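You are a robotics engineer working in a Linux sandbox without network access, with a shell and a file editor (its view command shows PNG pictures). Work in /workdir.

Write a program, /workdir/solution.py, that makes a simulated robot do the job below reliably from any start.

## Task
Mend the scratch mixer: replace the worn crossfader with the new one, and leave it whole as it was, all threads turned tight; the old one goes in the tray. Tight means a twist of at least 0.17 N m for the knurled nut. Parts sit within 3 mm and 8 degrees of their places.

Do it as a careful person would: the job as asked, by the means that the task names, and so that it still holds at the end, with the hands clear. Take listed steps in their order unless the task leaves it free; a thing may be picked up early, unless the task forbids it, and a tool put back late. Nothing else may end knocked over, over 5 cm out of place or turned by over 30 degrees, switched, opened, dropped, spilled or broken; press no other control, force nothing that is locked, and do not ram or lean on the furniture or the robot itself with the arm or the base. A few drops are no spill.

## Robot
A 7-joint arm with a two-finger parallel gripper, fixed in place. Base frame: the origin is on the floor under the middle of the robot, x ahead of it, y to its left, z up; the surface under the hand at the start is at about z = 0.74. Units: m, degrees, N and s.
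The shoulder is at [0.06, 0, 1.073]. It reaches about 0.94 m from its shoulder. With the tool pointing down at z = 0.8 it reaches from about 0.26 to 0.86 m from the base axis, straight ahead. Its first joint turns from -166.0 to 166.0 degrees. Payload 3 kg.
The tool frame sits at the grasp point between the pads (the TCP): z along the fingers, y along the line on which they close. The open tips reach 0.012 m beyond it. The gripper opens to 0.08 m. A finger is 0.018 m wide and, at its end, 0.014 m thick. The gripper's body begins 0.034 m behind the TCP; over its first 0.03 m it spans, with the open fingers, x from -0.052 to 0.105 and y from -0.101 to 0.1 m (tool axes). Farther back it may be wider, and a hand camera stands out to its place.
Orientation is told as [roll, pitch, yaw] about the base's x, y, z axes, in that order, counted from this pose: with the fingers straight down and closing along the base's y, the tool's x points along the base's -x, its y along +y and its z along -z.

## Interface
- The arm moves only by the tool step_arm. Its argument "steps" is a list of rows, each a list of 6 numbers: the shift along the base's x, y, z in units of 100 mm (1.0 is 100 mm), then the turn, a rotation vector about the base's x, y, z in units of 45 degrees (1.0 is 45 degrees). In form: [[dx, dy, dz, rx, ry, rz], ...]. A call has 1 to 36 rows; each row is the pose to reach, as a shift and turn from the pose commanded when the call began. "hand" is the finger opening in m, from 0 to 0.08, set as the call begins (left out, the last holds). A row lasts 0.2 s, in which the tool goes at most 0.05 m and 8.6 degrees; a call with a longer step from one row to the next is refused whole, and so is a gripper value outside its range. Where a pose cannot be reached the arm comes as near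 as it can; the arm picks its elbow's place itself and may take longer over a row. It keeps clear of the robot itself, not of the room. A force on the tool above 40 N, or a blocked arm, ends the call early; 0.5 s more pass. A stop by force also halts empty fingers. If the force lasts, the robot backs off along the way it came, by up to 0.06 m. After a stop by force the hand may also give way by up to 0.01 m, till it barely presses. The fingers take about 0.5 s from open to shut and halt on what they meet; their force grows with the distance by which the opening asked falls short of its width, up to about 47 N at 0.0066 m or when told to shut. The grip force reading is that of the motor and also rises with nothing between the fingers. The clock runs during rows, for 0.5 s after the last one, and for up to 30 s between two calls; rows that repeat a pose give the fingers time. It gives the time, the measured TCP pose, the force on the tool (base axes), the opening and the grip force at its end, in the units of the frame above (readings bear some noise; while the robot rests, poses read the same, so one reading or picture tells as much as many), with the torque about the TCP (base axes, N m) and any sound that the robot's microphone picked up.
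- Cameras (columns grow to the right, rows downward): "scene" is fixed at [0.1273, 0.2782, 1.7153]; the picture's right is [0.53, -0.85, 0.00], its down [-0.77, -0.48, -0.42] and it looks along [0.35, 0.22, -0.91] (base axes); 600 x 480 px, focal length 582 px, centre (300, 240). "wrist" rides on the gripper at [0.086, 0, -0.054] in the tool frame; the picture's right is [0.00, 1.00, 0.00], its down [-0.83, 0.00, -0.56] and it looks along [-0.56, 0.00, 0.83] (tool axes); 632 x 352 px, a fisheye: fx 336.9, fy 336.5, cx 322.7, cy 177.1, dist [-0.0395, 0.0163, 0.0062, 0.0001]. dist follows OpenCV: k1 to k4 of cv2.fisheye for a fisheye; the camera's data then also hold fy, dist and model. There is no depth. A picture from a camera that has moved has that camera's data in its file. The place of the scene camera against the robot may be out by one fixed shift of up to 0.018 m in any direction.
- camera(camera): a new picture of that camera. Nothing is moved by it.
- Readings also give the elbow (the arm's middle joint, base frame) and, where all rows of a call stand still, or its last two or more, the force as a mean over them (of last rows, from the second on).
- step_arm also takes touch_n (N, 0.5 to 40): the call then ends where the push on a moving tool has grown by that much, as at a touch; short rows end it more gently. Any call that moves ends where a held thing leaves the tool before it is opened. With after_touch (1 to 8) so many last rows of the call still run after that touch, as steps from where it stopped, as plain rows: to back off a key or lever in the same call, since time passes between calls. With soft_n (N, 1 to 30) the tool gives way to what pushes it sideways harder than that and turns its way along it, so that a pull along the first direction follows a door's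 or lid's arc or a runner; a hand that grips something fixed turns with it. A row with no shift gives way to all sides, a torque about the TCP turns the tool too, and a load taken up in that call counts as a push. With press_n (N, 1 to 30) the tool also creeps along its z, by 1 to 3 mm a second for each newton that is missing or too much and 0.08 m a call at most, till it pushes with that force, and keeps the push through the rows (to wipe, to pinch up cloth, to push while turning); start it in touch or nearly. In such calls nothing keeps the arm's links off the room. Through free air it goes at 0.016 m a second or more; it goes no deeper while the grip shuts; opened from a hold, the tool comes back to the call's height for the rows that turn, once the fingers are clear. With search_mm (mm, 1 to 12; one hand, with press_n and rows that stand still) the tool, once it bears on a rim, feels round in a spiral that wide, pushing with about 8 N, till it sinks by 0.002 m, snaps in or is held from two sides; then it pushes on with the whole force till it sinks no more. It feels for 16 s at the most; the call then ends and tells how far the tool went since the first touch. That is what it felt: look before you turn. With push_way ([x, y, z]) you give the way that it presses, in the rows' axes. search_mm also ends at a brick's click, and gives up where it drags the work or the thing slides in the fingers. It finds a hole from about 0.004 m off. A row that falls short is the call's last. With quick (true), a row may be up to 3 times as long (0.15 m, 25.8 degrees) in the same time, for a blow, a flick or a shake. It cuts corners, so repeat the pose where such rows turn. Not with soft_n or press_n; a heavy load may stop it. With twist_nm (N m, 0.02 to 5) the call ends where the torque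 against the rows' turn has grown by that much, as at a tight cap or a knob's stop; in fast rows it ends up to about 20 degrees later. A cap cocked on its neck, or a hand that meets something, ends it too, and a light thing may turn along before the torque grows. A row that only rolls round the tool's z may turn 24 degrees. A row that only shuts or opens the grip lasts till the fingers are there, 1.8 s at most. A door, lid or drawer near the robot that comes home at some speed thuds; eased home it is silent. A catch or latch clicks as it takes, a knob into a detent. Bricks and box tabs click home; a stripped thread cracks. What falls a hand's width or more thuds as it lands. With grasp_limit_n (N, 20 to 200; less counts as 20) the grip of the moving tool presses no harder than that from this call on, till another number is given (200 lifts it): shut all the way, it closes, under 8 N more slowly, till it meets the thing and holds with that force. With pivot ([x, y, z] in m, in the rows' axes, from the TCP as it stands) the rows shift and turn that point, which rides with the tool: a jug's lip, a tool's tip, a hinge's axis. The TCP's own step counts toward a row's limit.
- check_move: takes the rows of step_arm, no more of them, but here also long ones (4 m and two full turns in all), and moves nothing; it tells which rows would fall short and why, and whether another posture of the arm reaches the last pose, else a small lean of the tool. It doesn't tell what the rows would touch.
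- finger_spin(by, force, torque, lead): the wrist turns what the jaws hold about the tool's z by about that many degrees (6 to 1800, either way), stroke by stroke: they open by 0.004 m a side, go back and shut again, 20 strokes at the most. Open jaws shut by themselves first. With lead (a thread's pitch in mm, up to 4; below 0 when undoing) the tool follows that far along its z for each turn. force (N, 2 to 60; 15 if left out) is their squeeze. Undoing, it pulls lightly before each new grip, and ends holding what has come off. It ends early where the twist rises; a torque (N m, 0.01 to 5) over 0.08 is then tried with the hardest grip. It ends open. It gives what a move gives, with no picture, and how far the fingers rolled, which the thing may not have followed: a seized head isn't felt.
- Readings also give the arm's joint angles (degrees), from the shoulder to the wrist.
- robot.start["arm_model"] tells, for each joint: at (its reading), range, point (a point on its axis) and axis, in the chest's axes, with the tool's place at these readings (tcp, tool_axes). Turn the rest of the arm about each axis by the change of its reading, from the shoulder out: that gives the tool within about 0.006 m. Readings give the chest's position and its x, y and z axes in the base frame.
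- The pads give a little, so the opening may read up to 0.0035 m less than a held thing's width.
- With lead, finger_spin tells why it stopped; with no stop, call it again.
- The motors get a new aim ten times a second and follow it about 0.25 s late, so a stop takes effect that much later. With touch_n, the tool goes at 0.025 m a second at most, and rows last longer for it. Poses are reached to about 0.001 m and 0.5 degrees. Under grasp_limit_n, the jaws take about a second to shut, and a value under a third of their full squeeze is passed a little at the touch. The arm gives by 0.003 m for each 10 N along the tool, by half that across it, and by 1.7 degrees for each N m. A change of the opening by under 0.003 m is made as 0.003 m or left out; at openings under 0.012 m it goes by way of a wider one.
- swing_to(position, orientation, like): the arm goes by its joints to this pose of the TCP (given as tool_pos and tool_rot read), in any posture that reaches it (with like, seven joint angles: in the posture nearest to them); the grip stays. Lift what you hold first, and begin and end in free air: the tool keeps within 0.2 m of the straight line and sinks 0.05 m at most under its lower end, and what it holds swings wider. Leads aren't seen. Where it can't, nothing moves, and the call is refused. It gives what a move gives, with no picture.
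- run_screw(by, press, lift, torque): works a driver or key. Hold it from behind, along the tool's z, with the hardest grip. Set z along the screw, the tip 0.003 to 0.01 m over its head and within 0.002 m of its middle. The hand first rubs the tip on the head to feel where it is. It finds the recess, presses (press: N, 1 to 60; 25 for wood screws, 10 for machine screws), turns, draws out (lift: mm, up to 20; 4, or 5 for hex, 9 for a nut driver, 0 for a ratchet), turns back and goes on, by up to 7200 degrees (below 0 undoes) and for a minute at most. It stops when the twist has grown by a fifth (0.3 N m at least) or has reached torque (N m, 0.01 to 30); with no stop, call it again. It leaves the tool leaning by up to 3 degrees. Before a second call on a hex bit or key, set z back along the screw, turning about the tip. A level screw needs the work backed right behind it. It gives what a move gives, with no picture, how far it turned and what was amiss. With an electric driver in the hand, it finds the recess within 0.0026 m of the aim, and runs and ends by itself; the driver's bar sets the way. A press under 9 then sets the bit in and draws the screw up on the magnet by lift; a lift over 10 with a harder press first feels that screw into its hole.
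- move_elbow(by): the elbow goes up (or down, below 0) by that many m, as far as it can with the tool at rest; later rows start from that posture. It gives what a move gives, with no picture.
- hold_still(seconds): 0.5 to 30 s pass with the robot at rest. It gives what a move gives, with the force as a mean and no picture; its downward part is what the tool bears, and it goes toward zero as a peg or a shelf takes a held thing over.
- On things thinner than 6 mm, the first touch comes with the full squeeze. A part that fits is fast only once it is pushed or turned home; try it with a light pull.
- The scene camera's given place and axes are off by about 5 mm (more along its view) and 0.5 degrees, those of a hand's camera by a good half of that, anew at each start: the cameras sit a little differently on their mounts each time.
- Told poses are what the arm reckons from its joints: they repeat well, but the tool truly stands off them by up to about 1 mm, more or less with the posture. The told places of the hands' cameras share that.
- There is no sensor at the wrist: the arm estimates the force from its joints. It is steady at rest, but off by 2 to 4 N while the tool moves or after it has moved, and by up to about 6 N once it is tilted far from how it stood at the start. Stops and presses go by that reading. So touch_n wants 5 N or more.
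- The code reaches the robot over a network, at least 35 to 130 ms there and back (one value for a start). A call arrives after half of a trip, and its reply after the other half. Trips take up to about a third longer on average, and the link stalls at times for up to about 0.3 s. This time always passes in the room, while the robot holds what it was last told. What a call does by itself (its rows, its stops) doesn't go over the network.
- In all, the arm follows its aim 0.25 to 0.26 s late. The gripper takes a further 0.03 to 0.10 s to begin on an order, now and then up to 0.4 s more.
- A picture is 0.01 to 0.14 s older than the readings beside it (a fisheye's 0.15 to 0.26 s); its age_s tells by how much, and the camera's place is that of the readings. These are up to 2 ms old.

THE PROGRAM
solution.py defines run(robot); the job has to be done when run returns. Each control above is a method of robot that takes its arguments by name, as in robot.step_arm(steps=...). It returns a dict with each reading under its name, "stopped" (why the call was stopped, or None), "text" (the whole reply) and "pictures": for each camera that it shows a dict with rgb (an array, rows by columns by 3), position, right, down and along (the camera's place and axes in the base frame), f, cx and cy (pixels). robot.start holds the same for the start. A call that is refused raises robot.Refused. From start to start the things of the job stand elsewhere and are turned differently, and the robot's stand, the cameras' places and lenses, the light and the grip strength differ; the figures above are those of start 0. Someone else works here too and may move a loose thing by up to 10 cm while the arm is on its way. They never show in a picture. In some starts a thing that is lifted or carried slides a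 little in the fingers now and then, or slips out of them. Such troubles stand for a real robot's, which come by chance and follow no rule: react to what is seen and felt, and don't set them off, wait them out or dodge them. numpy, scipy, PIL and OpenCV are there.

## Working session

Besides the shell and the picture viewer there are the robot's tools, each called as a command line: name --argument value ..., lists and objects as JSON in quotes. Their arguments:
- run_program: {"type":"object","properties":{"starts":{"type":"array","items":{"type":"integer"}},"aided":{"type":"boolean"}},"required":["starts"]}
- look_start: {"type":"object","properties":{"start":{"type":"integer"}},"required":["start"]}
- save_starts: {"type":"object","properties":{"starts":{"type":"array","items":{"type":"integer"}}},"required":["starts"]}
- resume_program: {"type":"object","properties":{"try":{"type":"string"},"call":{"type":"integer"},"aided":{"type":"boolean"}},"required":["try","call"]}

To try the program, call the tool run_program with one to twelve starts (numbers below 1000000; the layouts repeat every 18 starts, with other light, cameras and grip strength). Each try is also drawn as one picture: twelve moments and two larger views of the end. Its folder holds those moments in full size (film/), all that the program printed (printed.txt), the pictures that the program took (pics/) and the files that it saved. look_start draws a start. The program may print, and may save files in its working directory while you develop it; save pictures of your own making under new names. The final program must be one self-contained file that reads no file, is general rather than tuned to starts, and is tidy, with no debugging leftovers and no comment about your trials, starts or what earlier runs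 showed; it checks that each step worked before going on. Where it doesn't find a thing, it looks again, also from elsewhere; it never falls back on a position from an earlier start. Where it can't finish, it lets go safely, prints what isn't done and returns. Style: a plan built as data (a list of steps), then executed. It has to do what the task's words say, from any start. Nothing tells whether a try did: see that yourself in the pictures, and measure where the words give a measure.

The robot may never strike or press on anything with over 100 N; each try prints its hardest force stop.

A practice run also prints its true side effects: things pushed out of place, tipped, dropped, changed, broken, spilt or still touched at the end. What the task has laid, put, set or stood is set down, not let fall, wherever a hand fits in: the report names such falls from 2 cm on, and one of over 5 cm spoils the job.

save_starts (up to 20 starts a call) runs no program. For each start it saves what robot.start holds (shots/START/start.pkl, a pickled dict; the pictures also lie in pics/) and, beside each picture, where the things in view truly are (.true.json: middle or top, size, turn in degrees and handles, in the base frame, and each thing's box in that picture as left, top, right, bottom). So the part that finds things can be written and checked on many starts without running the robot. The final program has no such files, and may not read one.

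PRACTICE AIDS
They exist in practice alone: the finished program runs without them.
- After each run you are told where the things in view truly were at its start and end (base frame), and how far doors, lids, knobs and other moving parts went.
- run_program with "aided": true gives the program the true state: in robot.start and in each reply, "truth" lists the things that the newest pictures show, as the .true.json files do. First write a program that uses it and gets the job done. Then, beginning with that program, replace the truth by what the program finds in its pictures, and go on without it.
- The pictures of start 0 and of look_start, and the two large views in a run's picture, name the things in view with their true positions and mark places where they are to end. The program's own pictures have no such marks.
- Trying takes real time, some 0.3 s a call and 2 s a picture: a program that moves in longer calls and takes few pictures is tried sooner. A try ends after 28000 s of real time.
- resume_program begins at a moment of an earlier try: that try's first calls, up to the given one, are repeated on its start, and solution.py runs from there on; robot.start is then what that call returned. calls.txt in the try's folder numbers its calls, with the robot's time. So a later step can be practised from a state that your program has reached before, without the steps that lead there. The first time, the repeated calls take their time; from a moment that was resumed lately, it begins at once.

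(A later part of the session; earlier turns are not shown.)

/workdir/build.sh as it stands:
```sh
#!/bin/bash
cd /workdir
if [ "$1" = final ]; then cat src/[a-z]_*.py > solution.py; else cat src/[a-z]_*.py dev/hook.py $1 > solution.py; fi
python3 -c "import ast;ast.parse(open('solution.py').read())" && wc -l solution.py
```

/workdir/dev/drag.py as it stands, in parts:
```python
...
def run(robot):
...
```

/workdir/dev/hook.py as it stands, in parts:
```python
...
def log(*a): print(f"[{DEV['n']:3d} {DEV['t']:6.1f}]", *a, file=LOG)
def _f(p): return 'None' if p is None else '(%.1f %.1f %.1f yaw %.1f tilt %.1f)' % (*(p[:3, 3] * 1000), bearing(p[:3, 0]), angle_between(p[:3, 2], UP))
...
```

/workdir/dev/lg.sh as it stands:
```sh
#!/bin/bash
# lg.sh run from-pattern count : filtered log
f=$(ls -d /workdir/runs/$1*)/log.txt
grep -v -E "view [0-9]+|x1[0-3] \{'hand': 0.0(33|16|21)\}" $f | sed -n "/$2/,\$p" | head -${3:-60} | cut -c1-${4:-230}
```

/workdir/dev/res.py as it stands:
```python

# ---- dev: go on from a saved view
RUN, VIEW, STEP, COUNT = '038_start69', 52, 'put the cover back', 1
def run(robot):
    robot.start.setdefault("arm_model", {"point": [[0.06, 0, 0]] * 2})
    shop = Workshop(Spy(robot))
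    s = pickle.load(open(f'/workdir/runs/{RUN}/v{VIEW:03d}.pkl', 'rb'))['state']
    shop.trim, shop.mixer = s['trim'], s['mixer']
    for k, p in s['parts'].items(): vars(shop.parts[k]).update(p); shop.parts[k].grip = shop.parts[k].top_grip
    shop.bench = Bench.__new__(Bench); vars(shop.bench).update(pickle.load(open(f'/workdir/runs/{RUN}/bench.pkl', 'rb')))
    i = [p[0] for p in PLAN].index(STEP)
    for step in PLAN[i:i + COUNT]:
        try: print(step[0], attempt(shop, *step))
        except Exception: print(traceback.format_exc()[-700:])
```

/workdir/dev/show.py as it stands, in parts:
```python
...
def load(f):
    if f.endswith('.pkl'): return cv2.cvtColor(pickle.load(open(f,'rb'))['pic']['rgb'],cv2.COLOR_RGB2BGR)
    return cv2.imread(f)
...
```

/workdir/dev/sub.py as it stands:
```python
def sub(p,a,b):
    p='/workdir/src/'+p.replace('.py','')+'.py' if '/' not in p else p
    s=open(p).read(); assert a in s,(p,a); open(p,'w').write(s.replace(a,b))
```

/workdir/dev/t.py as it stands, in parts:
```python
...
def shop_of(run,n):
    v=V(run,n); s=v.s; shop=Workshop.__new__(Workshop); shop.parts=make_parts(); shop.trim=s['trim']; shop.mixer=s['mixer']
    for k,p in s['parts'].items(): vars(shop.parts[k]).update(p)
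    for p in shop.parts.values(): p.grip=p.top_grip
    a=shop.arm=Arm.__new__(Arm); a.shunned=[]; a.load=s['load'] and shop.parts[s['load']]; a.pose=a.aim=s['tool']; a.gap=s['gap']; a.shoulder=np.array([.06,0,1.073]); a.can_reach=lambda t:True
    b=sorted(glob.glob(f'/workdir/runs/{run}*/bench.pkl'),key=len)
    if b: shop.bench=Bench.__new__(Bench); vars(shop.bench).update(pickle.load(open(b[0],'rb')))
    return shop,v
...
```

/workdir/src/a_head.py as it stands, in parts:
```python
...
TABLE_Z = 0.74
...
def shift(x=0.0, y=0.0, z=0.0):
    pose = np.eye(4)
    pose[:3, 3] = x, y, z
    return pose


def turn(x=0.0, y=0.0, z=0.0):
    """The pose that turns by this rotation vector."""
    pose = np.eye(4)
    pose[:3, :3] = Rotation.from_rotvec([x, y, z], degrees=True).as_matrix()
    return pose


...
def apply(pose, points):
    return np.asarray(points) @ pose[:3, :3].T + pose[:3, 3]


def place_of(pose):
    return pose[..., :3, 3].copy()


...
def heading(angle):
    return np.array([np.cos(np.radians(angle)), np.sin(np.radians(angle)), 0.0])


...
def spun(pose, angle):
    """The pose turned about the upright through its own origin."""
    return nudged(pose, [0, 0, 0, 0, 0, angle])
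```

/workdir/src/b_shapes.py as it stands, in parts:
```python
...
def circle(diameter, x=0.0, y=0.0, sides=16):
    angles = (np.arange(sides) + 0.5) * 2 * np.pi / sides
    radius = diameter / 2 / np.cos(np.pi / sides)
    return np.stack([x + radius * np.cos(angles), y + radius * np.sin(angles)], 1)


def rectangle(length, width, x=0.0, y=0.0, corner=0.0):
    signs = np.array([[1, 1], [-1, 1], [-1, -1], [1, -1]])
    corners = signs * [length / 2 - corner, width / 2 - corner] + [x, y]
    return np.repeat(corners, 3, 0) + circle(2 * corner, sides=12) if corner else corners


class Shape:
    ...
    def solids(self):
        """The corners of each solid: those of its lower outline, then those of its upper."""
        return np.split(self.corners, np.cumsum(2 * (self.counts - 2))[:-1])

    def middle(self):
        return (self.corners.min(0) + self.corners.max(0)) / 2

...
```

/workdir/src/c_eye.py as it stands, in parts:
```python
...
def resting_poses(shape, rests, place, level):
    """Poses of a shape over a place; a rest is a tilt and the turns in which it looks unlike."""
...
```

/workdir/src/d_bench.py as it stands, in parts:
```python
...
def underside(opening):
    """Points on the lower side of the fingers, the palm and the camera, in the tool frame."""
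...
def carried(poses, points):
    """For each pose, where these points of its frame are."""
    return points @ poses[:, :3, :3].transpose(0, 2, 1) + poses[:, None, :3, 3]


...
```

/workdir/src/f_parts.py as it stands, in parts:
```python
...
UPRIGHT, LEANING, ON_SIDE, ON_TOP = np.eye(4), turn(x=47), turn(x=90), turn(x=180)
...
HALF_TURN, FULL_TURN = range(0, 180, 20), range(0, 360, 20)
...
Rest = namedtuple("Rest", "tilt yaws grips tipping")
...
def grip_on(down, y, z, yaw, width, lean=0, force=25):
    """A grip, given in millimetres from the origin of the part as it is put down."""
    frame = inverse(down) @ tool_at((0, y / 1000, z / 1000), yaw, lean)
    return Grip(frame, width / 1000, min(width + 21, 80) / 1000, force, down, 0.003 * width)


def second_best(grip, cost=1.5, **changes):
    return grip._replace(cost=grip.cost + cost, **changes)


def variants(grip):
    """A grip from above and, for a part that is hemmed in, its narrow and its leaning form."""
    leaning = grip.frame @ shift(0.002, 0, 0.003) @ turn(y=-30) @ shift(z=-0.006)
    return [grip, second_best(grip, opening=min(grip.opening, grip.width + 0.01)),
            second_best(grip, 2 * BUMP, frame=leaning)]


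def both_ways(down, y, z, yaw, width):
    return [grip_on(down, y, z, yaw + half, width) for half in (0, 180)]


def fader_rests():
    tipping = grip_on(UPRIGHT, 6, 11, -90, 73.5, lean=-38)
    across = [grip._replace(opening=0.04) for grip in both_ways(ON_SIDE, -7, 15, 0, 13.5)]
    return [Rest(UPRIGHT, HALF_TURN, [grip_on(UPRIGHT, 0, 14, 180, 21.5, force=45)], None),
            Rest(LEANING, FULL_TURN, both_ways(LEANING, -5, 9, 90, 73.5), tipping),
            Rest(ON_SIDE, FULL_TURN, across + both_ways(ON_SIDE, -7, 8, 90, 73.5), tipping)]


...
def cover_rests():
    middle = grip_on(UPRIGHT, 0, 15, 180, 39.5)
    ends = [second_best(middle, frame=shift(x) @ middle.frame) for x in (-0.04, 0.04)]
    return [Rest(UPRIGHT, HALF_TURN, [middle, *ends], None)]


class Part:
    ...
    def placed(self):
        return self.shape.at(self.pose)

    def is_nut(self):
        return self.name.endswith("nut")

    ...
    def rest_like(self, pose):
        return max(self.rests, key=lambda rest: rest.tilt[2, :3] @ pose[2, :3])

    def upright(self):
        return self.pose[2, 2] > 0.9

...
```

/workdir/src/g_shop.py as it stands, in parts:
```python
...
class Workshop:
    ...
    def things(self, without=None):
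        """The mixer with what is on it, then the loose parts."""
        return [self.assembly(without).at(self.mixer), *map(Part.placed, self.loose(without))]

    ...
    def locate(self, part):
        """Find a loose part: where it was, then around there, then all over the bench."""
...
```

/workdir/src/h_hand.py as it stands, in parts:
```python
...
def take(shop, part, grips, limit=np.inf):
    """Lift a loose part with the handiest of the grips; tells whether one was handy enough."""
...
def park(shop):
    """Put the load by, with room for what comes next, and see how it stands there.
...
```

resume_program --try "038_start69" --call 246 --aided true

```text
start 69: the program ran to its end; ended at 483 s after 48 calls; force stops 2, the hardest at 40 N; side effects: none; picture: runs/040_start69/film.png
truly, at the start (base frame, m): scratch mixer middle [0.613, 0.358, 0.781], turned -102.0 degrees; fader cover middle [0.538, 0.374, 0.804], turned -102.0 degrees; fader cap middle [0.538, 0.374, 0.824], turned -102.0 degrees; new crossfader middle [0.619, 0.056, 0.751], turned -115.0 degrees; knurled nut middle [0.549, 0.424, 0.82], turned -102.0 degrees; knurled nut middle [0.527, 0.325, 0.82], turned -102.0 degrees; worn crossfader middle [0.538, 0.374, 0.805], turned -102.0 degrees; scrap tray top [0.671, 0.56, 0.744], turned -93.0 degrees; scratch mixer channel two fader middle [0.633, 0.313, 0.801], slid to 0.036 (shut 0.0, open 0.045); scratch mixer channel two gain knob middle [0.679, 0.278, 0.803], turned to 0.0 degrees (shut -140.0, open 140.0); scratch mixer channel one fader middle [0.65, 0.391, 0.801], slid to 0.036 (shut 0.0, open 0.045); spare part holder middle [0.635, 0.16, 0.747], turned -90.0 degrees; scratch mixer channel one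 gain knob middle [0.706, 0.403, 0.803], turned to 0.0 degrees (shut -140.0, open 140.0); speaker driver middle [0.585, -0.06, 0.748], turned -90.0 degrees
truly, at the end (base frame, m): scratch mixer middle [0.612, 0.358, 0.781], turned -102.0 degrees; fader cover middle [0.526, 0.012, 0.749], turned -169.0 degrees; fader cap middle [0.503, 0.146, 0.749], turned -45.0 degrees; new crossfader middle [0.538, 0.374, 0.805], turned -102.0 degrees; knurled nut middle [0.646, 0.036, 0.748], turned -162.0 degrees; knurled nut middle [0.522, 0.084, 0.748], turned -128.0 degrees; worn crossfader middle [0.674, 0.551, 0.764], turned 44.0 degrees; scrap tray top [0.671, 0.56, 0.744], turned -93.0 degrees; spare part holder middle [0.635, 0.16, 0.747], turned -90.0 degrees; speaker driver middle [0.585, -0.06, 0.748], turned -90.0 degrees; scratch mixer channel two gain knob middle [0.679, 0.278, 0.803], turned to -0.0 degrees (shut -140.0, open 140.0); grille cap middle [0.68, -0.06, 0.75], turned -90.0 degrees; scratch mixer channel two fader middle [0.632, 0.313, 0.801], slid to 0.036 (shut 0.0, open 0.045); felt ring middle [0.585, -0.14, 0.749], turned -90.0 degrees; ear pad middle [0.775, -0.065, 0.749], turned -90.0 degrees; scratch mixer channel one fader middle [0.649, 0.391, 0.801], slid to 0.036 (shut 0.0, open 0.045)
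truly, parts that move: scratch mixer channel two fader slides from 0 (shut) to 45 (open) mm: 36 at the start, 36 to 36 on the way, 36 at the end; scratch mixer channel two gain knob turns from -140 (shut) to 140 (open) degrees: 0 at the start, 0 to 0 on the way, -0 at the end; scratch mixer channel one fader slides from 0 (shut) to 45 (open) mm: 36 at the start, 36 to 36 on the way, 36 at the end; scratch mixer channel one gain knob turns from -140 (shut) to 140 (open) degrees: 0 at the start, 0 to 0 on the way, -0 at the end
cover moved [-13. -26.   0.] (524.3 11.8 740.0 yaw -169.2 tilt 0.0)
d cover True
cap moved [-35. -13.   0.] (503.0 144.9 740.0 yaw -44.5 tilt 0.0)
d cap True
left nut moved [ 7. -2.  0.] (644.7 35.4 740.0 yaw 171.7 tilt 0.0)
d left nut True
right nut moved [ 1. -0.  0.] (521.1 82.6 740.0 yaw -3.7 tilt 0.0)
d right nut True
```

```bash
cd /workdir && dev/lg.sh 040_start69 "=====" 80 220 | grep -E "press_n|touch_n|====|SETBACK|chose"
```

```text
[  0    0.0] ===== d cover
[  1    0.0] chose cost 0.01 (best 0.01) (520.2 -21.1 865.0 yaw -137.3 tilt 180.0) wind 0
[  4  428.3] chose cost 0.02 (best 0.02) (537.2 38.2 770.1 yaw -120.0 tilt 180.0) wind 11
[  5  428.3] chose cost 0.58 (best 0.58) (517.2 3.5 770.1 yaw -120.0 tilt 180.0) wind 15
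[  7  435.1]    x11 {'touch_n': 7} [538.1, 39.0, 769.9] [-0.3, 0.0, 59.9] F [-0.5, 0.9, 2.0] gap 0.0 J 18 25 -11 139 16 16 -67 stopped in row 11: TOUCH
[  8  437.9]    x11 {'press_n': 7} [518.0, 3.6, 769.8] [0.2, 0.0, 59.8] F [2.1, 2.2, 5.5] gap 0.0 J 13 23 -10 142 17 14 -72 
[ 10  439.5] chose cost 0.01 (best 0.01) (517.2 3.5 865.0 yaw -134.6 tilt 180.0) wind 0
[ 12  440.6] ===== d cap
[ 13  440.6] chose cost 0.01 (best 0.01) (538.3 158.7 865.0 yaw -118.6 tilt 180.0) wind 0
[ 16  443.6] chose cost 0.00 (best 0.00) (537.9 157.9 769.0 yaw -120.0 tilt 180.0) wind -1
[ 17  443.6] chose cost 0.00 (best 0.00) (500.3 144.2 769.0 yaw -120.0 tilt 180.0) wind -1
[ 19  449.0]    x11 {'touch_n': 7} [538.2, 158.8, 768.7] [0.2, -0.2, 59.9] F [-0.3, 0.6, 0.7] gap 0.0 J 27 27 -7 134 12 18 -50 stopped in row 11: TOUCH
[ 20  451.8]    x11 {'press_n': 7} [502.0, 144.8, 768.8] [-0.1, 0.0, 59.9] F [3.7, 1.4, 6.5] gap 0.0 J 27 24 -7 141 12 14 -50 
[ 22  453.4] chose cost 0.01 (best 0.01) (500.3 144.2 865.0 yaw -118.9 tilt 180.0) wind 0
[ 24  454.5] ===== d left nut
[ 25  454.5] chose cost 0.01 (best 0.01) (638.0 36.9 865.0 yaw -131.7 tilt 180.0) wind 0
[ 28  458.1] chose cost 5.37 (best 5.37) (637.4 37.2 767.1 yaw 150.0 tilt 180.0) wind -78
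[ 29  458.1] chose cost 4.87 (best 4.87) (675.0 23.5 767.1 yaw 150.0 tilt 180.0) wind -77
[ 31  464.8]    x11 {'touch_n': 7} [637.6, 38.1, 766.8] [0.0, 0.0, -30.0] F [-0.5, -0.4, 0.6] gap 0.0 J 28 38 -22 117 29 29 13 stopped in row 11: TOUCH
[ 32  466.3]    x11 {'press_n': 7} [648.1, 33.6, 766.8] [-0.1, 0.2, -30.0] F [-0.3, -0.4, 1.6] gap 0.0 J 27 39 -22 115 29 30 13 stopped in row 5: the force on the tool passed its limit at 40 N (the readings are from afte
[ 34  468.1] chose cost 0.04 (best 0.04) (675.0 23.5 865.0 yaw -133.0 tilt 180.0) wind 0
[ 36  470.4] ===== d right nut
[ 37  470.4] chose cost 0.01 (best 0.01) (518.6 77.9 865.0 yaw -126.5 tilt 180.0) wind 0
[ 40  473.1] chose cost 0.00 (best 0.00) (519.7 82.6 767.1 yaw -120.0 tilt 180.0) wind 6
[ 41  473.1] chose cost 0.11 (best 0.11) (557.3 96.3 767.1 yaw -120.0 tilt 180.0) wind 5
[ 43  478.4]    x11 {'touch_n': 7} [520.0, 82.9, 766.7] [0.1, 0.0, 59.9] F [-0.1, -1.3, 1.4] gap 0.0 J 20 24 -8 141 13 14 -59 stopped in row 11: TOUCH
[ 44  479.5]    x11 {'press_n': 7} [523.1, 83.4, 766.8] [0.1, 0.1, 59.8] F [0.7, -1.0, 0.2] gap 0.0 J 20 25 -8 140 13 15 -59 stopped in row 3: the force on the tool passed its limit at 40 N (the readings are from after t
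[ 46  481.1] chose cost 0.01 (best 0.01) (557.3 96.3 865.0 yaw -125.2 tilt 180.0) wind 0
```

```bash
cd /workdir && cat > /tmp/hem2.py <<'E'
exec(open('/workdir/dev/t.py').read())
import re,collections
STEPS={'stand the new fader up':'new fader','plug in the new fader':'new fader','put the cover back':'cover','do the left nut up tight':'left nut','do the right nut up tight':'right nut','push the cap on':'cap'}
MINE=('scratch mixer','fader c','knurled','new cross','worn cross','scrap tray','tray')
C=0.002; N=700; O=np.array([0.0,-0.6])
def paint(h,pts,z):
    m=np.zeros(h.shape,np.uint8); cv2.fillConvexPoly(m,cv2.convexHull(np.int32(np.round((pts[:,:2]-O)/C))[:,::-1].copy()),1)
    if z is None: return m>0
    np.maximum(h,m*z,out=h)
def job(run,clear):
    rng=np.random.default_rng(int(run[-2:])); out=[]; step=None; first={}; things={}
    for l in open(f'/workdir/runs/{run}/log.txt'):
        if '=====' in l: step=l.split('===== ')[1].strip()
        m=re.search(r'view (\d+) wrist',l)
        if m and step in STEPS and step not in first: first[step]=int(m.group(1))
    for n in range(1,16):
        for t in pickle.load(open(f'/workdir/runs/{run}/v{n:03d}.pkl','rb'))['truth']:
            if not t['name'].startswith(MINE) and t.get('size') and t.get('centre'): things[t['name']]=t
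    h0=np.zeros((N,N))
    for t in things.values():
        s=t['size']; o=circle(s[0]) if abs(s[0]-s[1])<.002 else rectangle(s[0],s[1])
        paint(h0,apply(shift(*t['centre'])@turn(z=t.get('yaw') or 0),np.c_[o,np.zeros(len(o))]),t['centre'][2]+s[2]/2-TABLE_Z)
    for step,n in first.items():
        shop,v=shop_of(run,n); part=shop.parts[STEPS[step]]; p0=part.pose.copy(); h=h0.copy()
        for sh in shop.things(part):
            for c in sh.solids(): paint(h,c,c[:,2].max()-TABLE_Z)
        dist=ndimage.distance_transform_edt(h==0)*C; hh=ndimage.maximum_filter(h,3)
        k=0
        while k<30:
            d=rng.uniform(.04,.1)*heading(rng.uniform(0,360)); pose=spun(shift(*d)@p0,rng.uniform(-20,20))
            if step.startswith('plug'):
                pose=resting_poses(part.shape,[(LEANING,[rng.uniform(0,360)])],place_of(pose),TABLE_Z)[0]
            part.pose=pose
            if dist[paint(h,part.placed().corners,None)].min()<clear: k+=0.05; continue
            k+=1
            rest=part.rest_like(pose); res=[]
            for grips in (rest.grips[:1] if part.upright() else rest.grips,[x for g in rest.grips for x in variants(g)]+([rest.tipping] if rest.tipping else [])):
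                spins=range(0,360,20 if part.is_nut() else 180) if abs(pose[2,2])>.9 else [0]
                ok=False
                for g in grips:
                    P=carried(np.array([pose@turn(z=s)@g.frame for s in spins]),underside(g.opening))
                    c=np.clip(np.int32(np.round((P[...,:2]-O)/C)),0,N-1); H=hh[c[...,0],c[...,1]]
                    ok|=(~((H>0)&(H+TABLE_Z>P[...,2])).any(1)).any()
                res.append(not ok)
            out.append((step,*res))
    return out
runs=sorted(r.split('/')[-1] for r in glob.glob('/workdir/runs/038_*'))
for clear in (0.005,0.012):
    R=sum((job(r,clear) for r in runs),[])
    for s in STEPS:
        a=np.array([r[1:] for r in R if r[0]==s]); print(clear,s,len(a),a.mean(0).round(3))
E
timeout 550 python3 /tmp/hem2.py
```

```text
0.005 stand the new fader up 356 [0.23  0.132]
0.005 plug in the new fader 344 [0.346 0.305]
0.005 put the cover back 345 [0.29  0.041]
0.005 do the left nut up tight 330 [0.139 0.048]
0.005 do the right nut up tight 330 [0.106 0.033]
0.005 push the cap on 330 [0.227 0.045]
0.012 stand the new fader up 349 [0.201 0.109]
0.012 plug in the new fader 332 [0.268 0.235]
0.012 put the cover back 332 [0.271 0.033]
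0.012 do the left nut up tight 328 [0.113 0.015]
0.012 do the right nut up tight 330 [0.097 0.027]
0.012 push the cap on 330 [0.182 0.027]
```

```bash
cd /workdir && cp old/src_039/* src/ && cat > /tmp/e.py <<'E'
exec(open('/workdir/dev/sub.py').read())
sub('f_parts','''def variants(grip):
''','''def off_middle(grip, by):
    """The grip moved toward either end of the part."""
    return [second_best(grip, frame=shift(x / 1000) @ grip.frame) for x in (-by, by)]


def variants(grip):
''')
sub('f_parts','''    ends = [second_best(middle, frame=shift(x) @ middle.frame) for x in (-0.04, 0.04)]
    return [Rest(UPRIGHT, HALF_TURN, [middle, *ends], None)]
''','''    return [Rest(UPRIGHT, HALF_TURN, [middle, *off_middle(middle, 40)], None)]
''')
sub('f_parts','''    across = [grip._replace(opening=0.04) for grip in both_ways(ON_SIDE, -7, 15, 0, 13.5)]
    return [Rest(UPRIGHT, HALF_TURN, [grip_on(UPRIGHT, 0, 14, 180, 21.5, force=45)], None),
            Rest(LEANING, FULL_TURN, both_ways(LEANING, -5, 9, 90, 73.5), tipping),
            Rest(ON_SIDE, FULL_TURN, across + both_ways(ON_SIDE, -7, 8, 90, 73.5), tipping)]
''','''    leaning, lying = both_ways(LEANING, -5, 9, 90, 73.5), both_ways(ON_SIDE, -7, 8, 90, 73.5)
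    for across in both_ways(LEANING, -5, 9, 0, 24.5):
        leaning += off_middle(across, 19)
    for across in both_ways(ON_SIDE, -7, 15, 0, 13.5):
        lying += [across._replace(opening=0.04), *off_middle(across, 22)]
    return [Rest(UPRIGHT, HALF_TURN, [grip_on(UPRIGHT, 0, 14, 180, 21.5, force=45)], None),
            Rest(LEANING, FULL_TURN, leaning, tipping), Rest(ON_SIDE, FULL_TURN, lying, tipping)]
''')
E
python3 /tmp/e.py && sed -i 's/for clear in (0.005,0.012)/for clear in (0.005,)/' /tmp/hem2.py && timeout 550 python3 /tmp/hem2.py; grep -l "tilt 4[5-9]" runs/03*/log.txt | xargs grep -H -m1 -E "shows new fader True.*tilt 4[5-9]" | cut -c1-220
```

```text
0.005 stand the new fader up 356 [0.169 0.107]
0.005 plug in the new fader 344 [0.148 0.122]
0.005 put the cover back 345 [0.29  0.041]
0.005 do the left nut up tight 330 [0.139 0.048]
0.005 do the right nut up tight 330 [0.106 0.033]
0.005 push the cap on 330 [0.227 0.045]
runs/035_start60/log.txt:[203  316.6] shows new fader True 0.21 ['0.58', '0.47'] (568.6 168.7 748.0 yaw 15.6 tilt 47.0) TRUE d=[-0.4, 0.6, -0.1] yaw 16.0 tilt 47
```

```bash
cd /workdir && cat > /tmp/e.py <<'E'
exec(open('/workdir/dev/sub.py').read())
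sub('f_parts','''    leaning, lying = both_ways(LEANING, -5, 9, 90, 73.5), both_ways(ON_SIDE, -7, 8, 90, 73.5)
    for across in both_ways(LEANING, -5, 9, 0, 24.5):
        leaning += off_middle(across, 19)
    for across in both_ways(ON_SIDE, -7, 15, 0, 13.5):
        lying += [across._replace(opening=0.04), *off_middle(across, 22)]
    return [Rest(UPRIGHT, HALF_TURN, [grip_on(UPRIGHT, 0, 14, 180, 21.5, force=45)], None),
            Rest(LEANING, FULL_TURN, leaning, tipping), Rest(ON_SIDE, FULL_TURN, lying, tipping)]
''','''    by_edges = [end for grip in both_ways(LEANING, -5, 9, 0, 24.5) for end in off_middle(grip, 19)]
    across = [grip._replace(opening=0.04) for grip in both_ways(ON_SIDE, -7, 15, 0, 13.5)]
    return [Rest(UPRIGHT, HALF_TURN, [grip_on(UPRIGHT, 0, 14, 180, 21.5, force=45)], None),
            Rest(LEANING, FULL_TURN, by_edges + both_ways(LEANING, -5, 9, 90, 73.5), tipping),
            Rest(ON_SIDE, FULL_TURN, across + both_ways(ON_SIDE, -7, 8, 90, 73.5), tipping)]
''')
E
python3 /tmp/e.py; grep -E "^\[20[0-4] .*(view|=====|SETBACK)" runs/035_start60/log.txt; grep "=====" runs/035_start60/log.txt | head -12; grep -E "^20[1-5] " runs/035_start60/calls.txt
```

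```text
[203  316.6]    view 49 wrist
[  0    0.0] ===== find the mixer, the tray and the new fader
[ 29   41.8] ===== pull off the cap
[ 44   65.1] ===== undo the right nut
[ 96  177.2] ===== stand the new fader up
[227  352.4] ===== undo the left nut
[279  460.3] ===== lift off the cover
[294  486.4] ===== put the worn fader in the tray
[314  513.6] ===== plug in the new fader
[335  545.4] ===== put the cover back
[355  576.3] ===== do the left nut up tight
[409  693.5] ===== do the right nut up tight
[463  811.9] ===== push the cap on
201 313.3 s check_move
202 316.6 s step_arm
203 316.7 s camera
204 317.7 s check_move
205 320.6 s step_arm
```

```bash
cd /workdir && sed "s/^RUN, VIEW, STEP, COUNT = .*/RUN, VIEW, STEP, COUNT = '035_start60', 49, 'x', 1/" dev/res.py > dev/edge.py && cat >> dev/edge.py <<'E'
def _edge(shop, part):
    for k in range(4):
        shop.locate(part); rest = part.rest_like(part.pose); print('rest', _f(part.pose))
        take(shop, part, [variants(rest.grips[k])[k % 2]]); print('gap', shop.arm.gap)
        park(shop)
    print('end', _f(part.pose))
PLAN = [('x', _edge, 'new fader')]
ATTEMPTS = 2
E
./build.sh dev/edge.py
```

```text
1770 solution.py
```

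resume_program --try "035_start60" --call 203 --aided true

```text
start 60: the program ran to its end; ended at 425 s after 76 calls; force stops 0; side effects: none; picture: runs/041_start60/film.png
truly, at the start (base frame, m): scratch mixer middle [0.514, 0.431, 0.781], turned -87.0 degrees; fader cover middle [0.438, 0.427, 0.804], turned -87.0 degrees; fader cap middle [0.438, 0.427, 0.824], turned -87.0 degrees; new crossfader middle [0.623, 0.198, 0.751], turned 41.0 degrees; knurled nut middle [0.435, 0.478, 0.82], turned -87.0 degrees; knurled nut middle [0.44, 0.376, 0.82], turned -87.0 degrees; worn crossfader middle [0.438, 0.427, 0.805], turned -87.0 degrees; scrap tray top [0.535, 0.631, 0.744], turned -82.0 degrees; scratch mixer channel two fader middle [0.545, 0.393, 0.801], slid to 0.036 (shut 0.0, open 0.045); scratch mixer channel one fader middle [0.541, 0.473, 0.801], slid to 0.036 (shut 0.0, open 0.045); spare part holder middle [0.535, 0.26, 0.747], turned -90.0 degrees; scratch mixer channel two gain knob middle [0.599, 0.371, 0.803], turned to 0.0 degrees (shut -140.0, open 140.0)
truly, at the end (base frame, m): scratch mixer middle [0.513, 0.431, 0.781], turned -87.0 degrees; fader cover middle [0.437, 0.427, 0.804], turned -87.0 degrees; fader cap middle [0.436, 0.21, 0.749], turned -15.0 degrees; new crossfader middle [0.537, 0.132, 0.755], turned 165.0 degrees; knurled nut middle [0.435, 0.478, 0.82], turned -87.0 degrees; knurled nut middle [0.436, 0.15, 0.748], turned 42.0 degrees; worn crossfader middle [0.437, 0.427, 0.805], turned -87.0 degrees; scrap tray top [0.535, 0.631, 0.744], turned -82.0 degrees; speaker driver middle [0.485, 0.04, 0.748], turned -90.0 degrees; grille cap middle [0.58, 0.04, 0.75], turned -90.0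 degrees; spare part holder middle [0.535, 0.26, 0.747], turned -90.0 degrees; felt ring middle [0.485, -0.04, 0.749], turned -90.0 degrees; ear pad middle [0.675, 0.035, 0.749], turned -90.0 degrees; ear cup middle [0.605, -0.091, 0.753], turned -90.0 degrees; scratch mixer channel two gain knob middle [0.599, 0.371, 0.803], turned to -0.0 degrees (shut -140.0, open 140.0); scratch mixer channel two fader middle [0.545, 0.392, 0.801], slid to 0.036 (shut 0.0, open 0.045)
truly, parts that move: scratch mixer channel two fader slides from 0 (shut) to 45 (open) mm: 36 at the start, 36 to 36 on the way, 36 at the end; scratch mixer channel one fader slides from 0 (shut) to 45 (open) mm: 36 at the start, 36 to 36 on the way, 36 at the end; scratch mixer channel two gain knob turns from -140 (shut) to 140 (open) degrees: 0 at the start, 0 to 0 on the way, -0 at the end; scratch mixer channel one gain knob turns from -140 (shut) to 140 (open) degrees: 0 at the start, 0 to 0 on the way, -0 at the end
rest (568.7 168.7 748.0 yaw 15.8 tilt 47.0)
gap 0.0239
rest (512.1 145.6 748.0 yaw 135.0 tilt 47.1)
gap 0.024
rest (534.8 124.4 748.0 yaw 165.4 tilt 46.9)
gap 0.0239
rest (518.7 125.4 748.0 yaw -149.8 tilt 46.8)
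gap 0.024
end (534.6 125.7 748.0 yaw 164.6 tilt 46.9)
x True
```

```bash
cd /workdir && dev/lg.sh 041_start60 "=====" 120 200 | grep -E "in hand|====|SETBACK|chose|shows"
```

```text
[  0    0.0] ===== x
[  1    0.0] chose cost 0.03 (best 0.03) (575.2 150.6 865.0 yaw -120.3 tilt 180.0) wind 0
[  3  318.0] shows new fader True 0.20 ['0.59', '0.48'] (568.7 168.7 748.0 yaw 15.8 tilt 47.0) TRUE d=[-0.3, 0.6, -0.1] yaw 16.0 tilt 47
[  4  318.0] chose cost 1.84 (best 1.84) (551.8 158.7 757.0 yaw -164.2 tilt 180.0) wind -45
[  6  322.1] shows new fader True 0.68 [] (568.7 168.8 748.0 yaw 15.8 tilt 47.0) TRUE d=[-0.3, 0.7, -0.1] yaw 16.0 tilt 47
[ 10  329.7] in hand new fader True [0.73, 0.76, 0.76] off [0.1 0.  0.3] [0. 0. 0.] TRUE d=[-0.1, 0.1, -0.0] yaw 16.0 tilt 48
[ 12  331.6] chose cost 0.31 (best 0.31) (515.1 148.9 759.9 yaw -135.0 tilt 171.0) wind -16
[ 14  336.8] in hand new fader True [0.78, 0.78, 0.65] off [-1.5  0.1  1.2] [-0.4  0.9  0.1] TRUE d=[-0.2, 1.2, -0.6] yaw 135.0 tilt 48
[ 19  343.7] shows new fader True 0.71 [] (512.2 145.4 748.0 yaw 134.9 tilt 47.1) TRUE d=[-0.6, 0.6, -0.1] yaw 135.0 tilt 47
[ 20  343.7] chose cost 0.01 (best 0.01) (517.4 150.6 865.0 yaw -118.8 tilt 180.0) wind 0
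[ 22  346.4] shows new fader True 0.73 ['0.73', '0.63'] (512.1 145.6 748.0 yaw 135.0 tilt 47.1) TRUE d=[-0.6, 0.8, -0.1] yaw 135.0 tilt 47
[ 23  346.4] chose cost 3.18 (best 3.18) (502.3 162.6 757.0 yaw -45.0 tilt 179.9) wind 72
[ 25  350.3] shows new fader True 0.71 [] (512.0 145.1 748.0 yaw 135.0 tilt 47.1) TRUE d=[-0.7, 0.3, -0.1] yaw 135.0 tilt 47
[ 29  357.4] in hand new fader True [0.76, 0.78, 0.78] off [-0.1  0.   0.5] [0. 0. 0.] TRUE d=[0.1, 0.2, -0.1] yaw 135.0 tilt 48
[ 31  359.3] chose cost 0.28 (best 0.28) (535.6 128.6 759.9 yaw -105.0 tilt 171.0) wind 16
[ 33  363.0] in hand new fader True [0.78, 0.77, 0.77] off [-0.1  0.   0.5] [0. 0. 0.] TRUE d=[-0.4, 0.4, -0.3] yaw 165.0 tilt 48
[ 38  369.8] shows new fader True 0.75 [] (534.9 124.5 748.0 yaw 165.3 tilt 46.9) TRUE d=[-0.3, 0.6, -0.1] yaw 166.0 tilt 47
[ 39  369.8] chose cost 0.01 (best 0.01) (536.7 131.6 865.0 yaw -121.2 tilt 180.0) wind 0
[ 41  372.7] shows new fader True 0.74 ['0.75', '0.64'] (534.8 124.4 748.0 yaw 165.4 tilt 46.9) TRUE d=[-0.3, 0.6, -0.1] yaw 166.0 tilt 47
[ 42  372.7] chose cost 1.70 (best 1.70) (554.5 124.5 757.0 yaw 165.4 tilt 179.9) wind -72
[ 44  377.3] shows new fader True 0.69 [] (535.0 124.5 748.0 yaw 165.2 tilt 46.9) TRUE d=[-0.1, 0.6, -0.1] yaw 166.0 tilt 47
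[ 48  384.9] in hand new fader True [0.75, 0.77, 0.77] off [0.4 0.  0.1] [0. 0. 0.] TRUE d=[-0.1, 0.7, -0.2] yaw 165.0 tilt 46
[ 50  386.9] chose cost 0.26 (best 0.26) (516.5 128.7 759.9 yaw -60.0 tilt 171.0) wind 61
[ 52  390.9] in hand new fader True [0.77, 0.76, 0.76] off [0.4 0.  0.1] [0. 0. 0.] TRUE d=[-0.1, 0.5, -0.1] yaw -150.0 tilt 46
[ 57  398.0] shows new fader True 0.73 [] (518.9 125.7 748.0 yaw -149.7 tilt 46.8) TRUE d=[-0.8, 1.1, -0.1] yaw -150.0 tilt 47
[ 58  398.0] chose cost 0.01 (best 0.01) (515.2 132.1 865.0 yaw -120.6 tilt 180.0) wind 0
[ 60  400.1] shows new fader True 0.70 ['0.70', '0.61'] (518.7 125.4 748.0 yaw -149.8 tilt 46.8) TRUE d=[-1.0, 0.8, -0.1] yaw -150.0 tilt 47
[ 61  400.1] chose cost 3.12 (best 3.12) (499.7 120.1 757.0 yaw -149.8 tilt 179.8) wind -28
[ 63  404.3] shows new fader True 0.68 [] (519.1 125.4 748.0 yaw -149.7 tilt 46.8) TRUE d=[-0.6, 0.8, -0.1] yaw -150.0 tilt 47
[ 67  411.6] in hand new fader True [0.78, 0.73, 0.6] off [0.1 0.  0.2] [0. 0. 0.] TRUE d=[-0.6, 0.6, -0.1] yaw -150.0 tilt 47
[ 69  413.5] chose cost 0.27 (best 0.27) (535.6 128.6 759.9 yaw -105.0 tilt 171.0) wind 16
[ 71  417.6] in hand new fader True [0.6, 0.78, 0.78] off [0.1 0.  0.2] [0. 0. 0.] TRUE d=[0.4, 0.8, -0.3] yaw 165.0 tilt 47
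[ 76  424.5] shows new fader True 0.68 [] (534.6 125.7 748.0 yaw 164.6 tilt 46.9) TRUE d=[-0.4, 0.8, -0.1] yaw 165.0 tilt 47
```

```bash
cd /workdir && sed -i 's/both_ways(LEANING, -5, 9, 0, 24.5)/both_ways(LEANING, -5, 9, 0, 24)/' src/f_parts.py && awk 'length>100' src/*.py; ./build.sh; cp -r src old/src_042
```

```text
1748 solution.py
```

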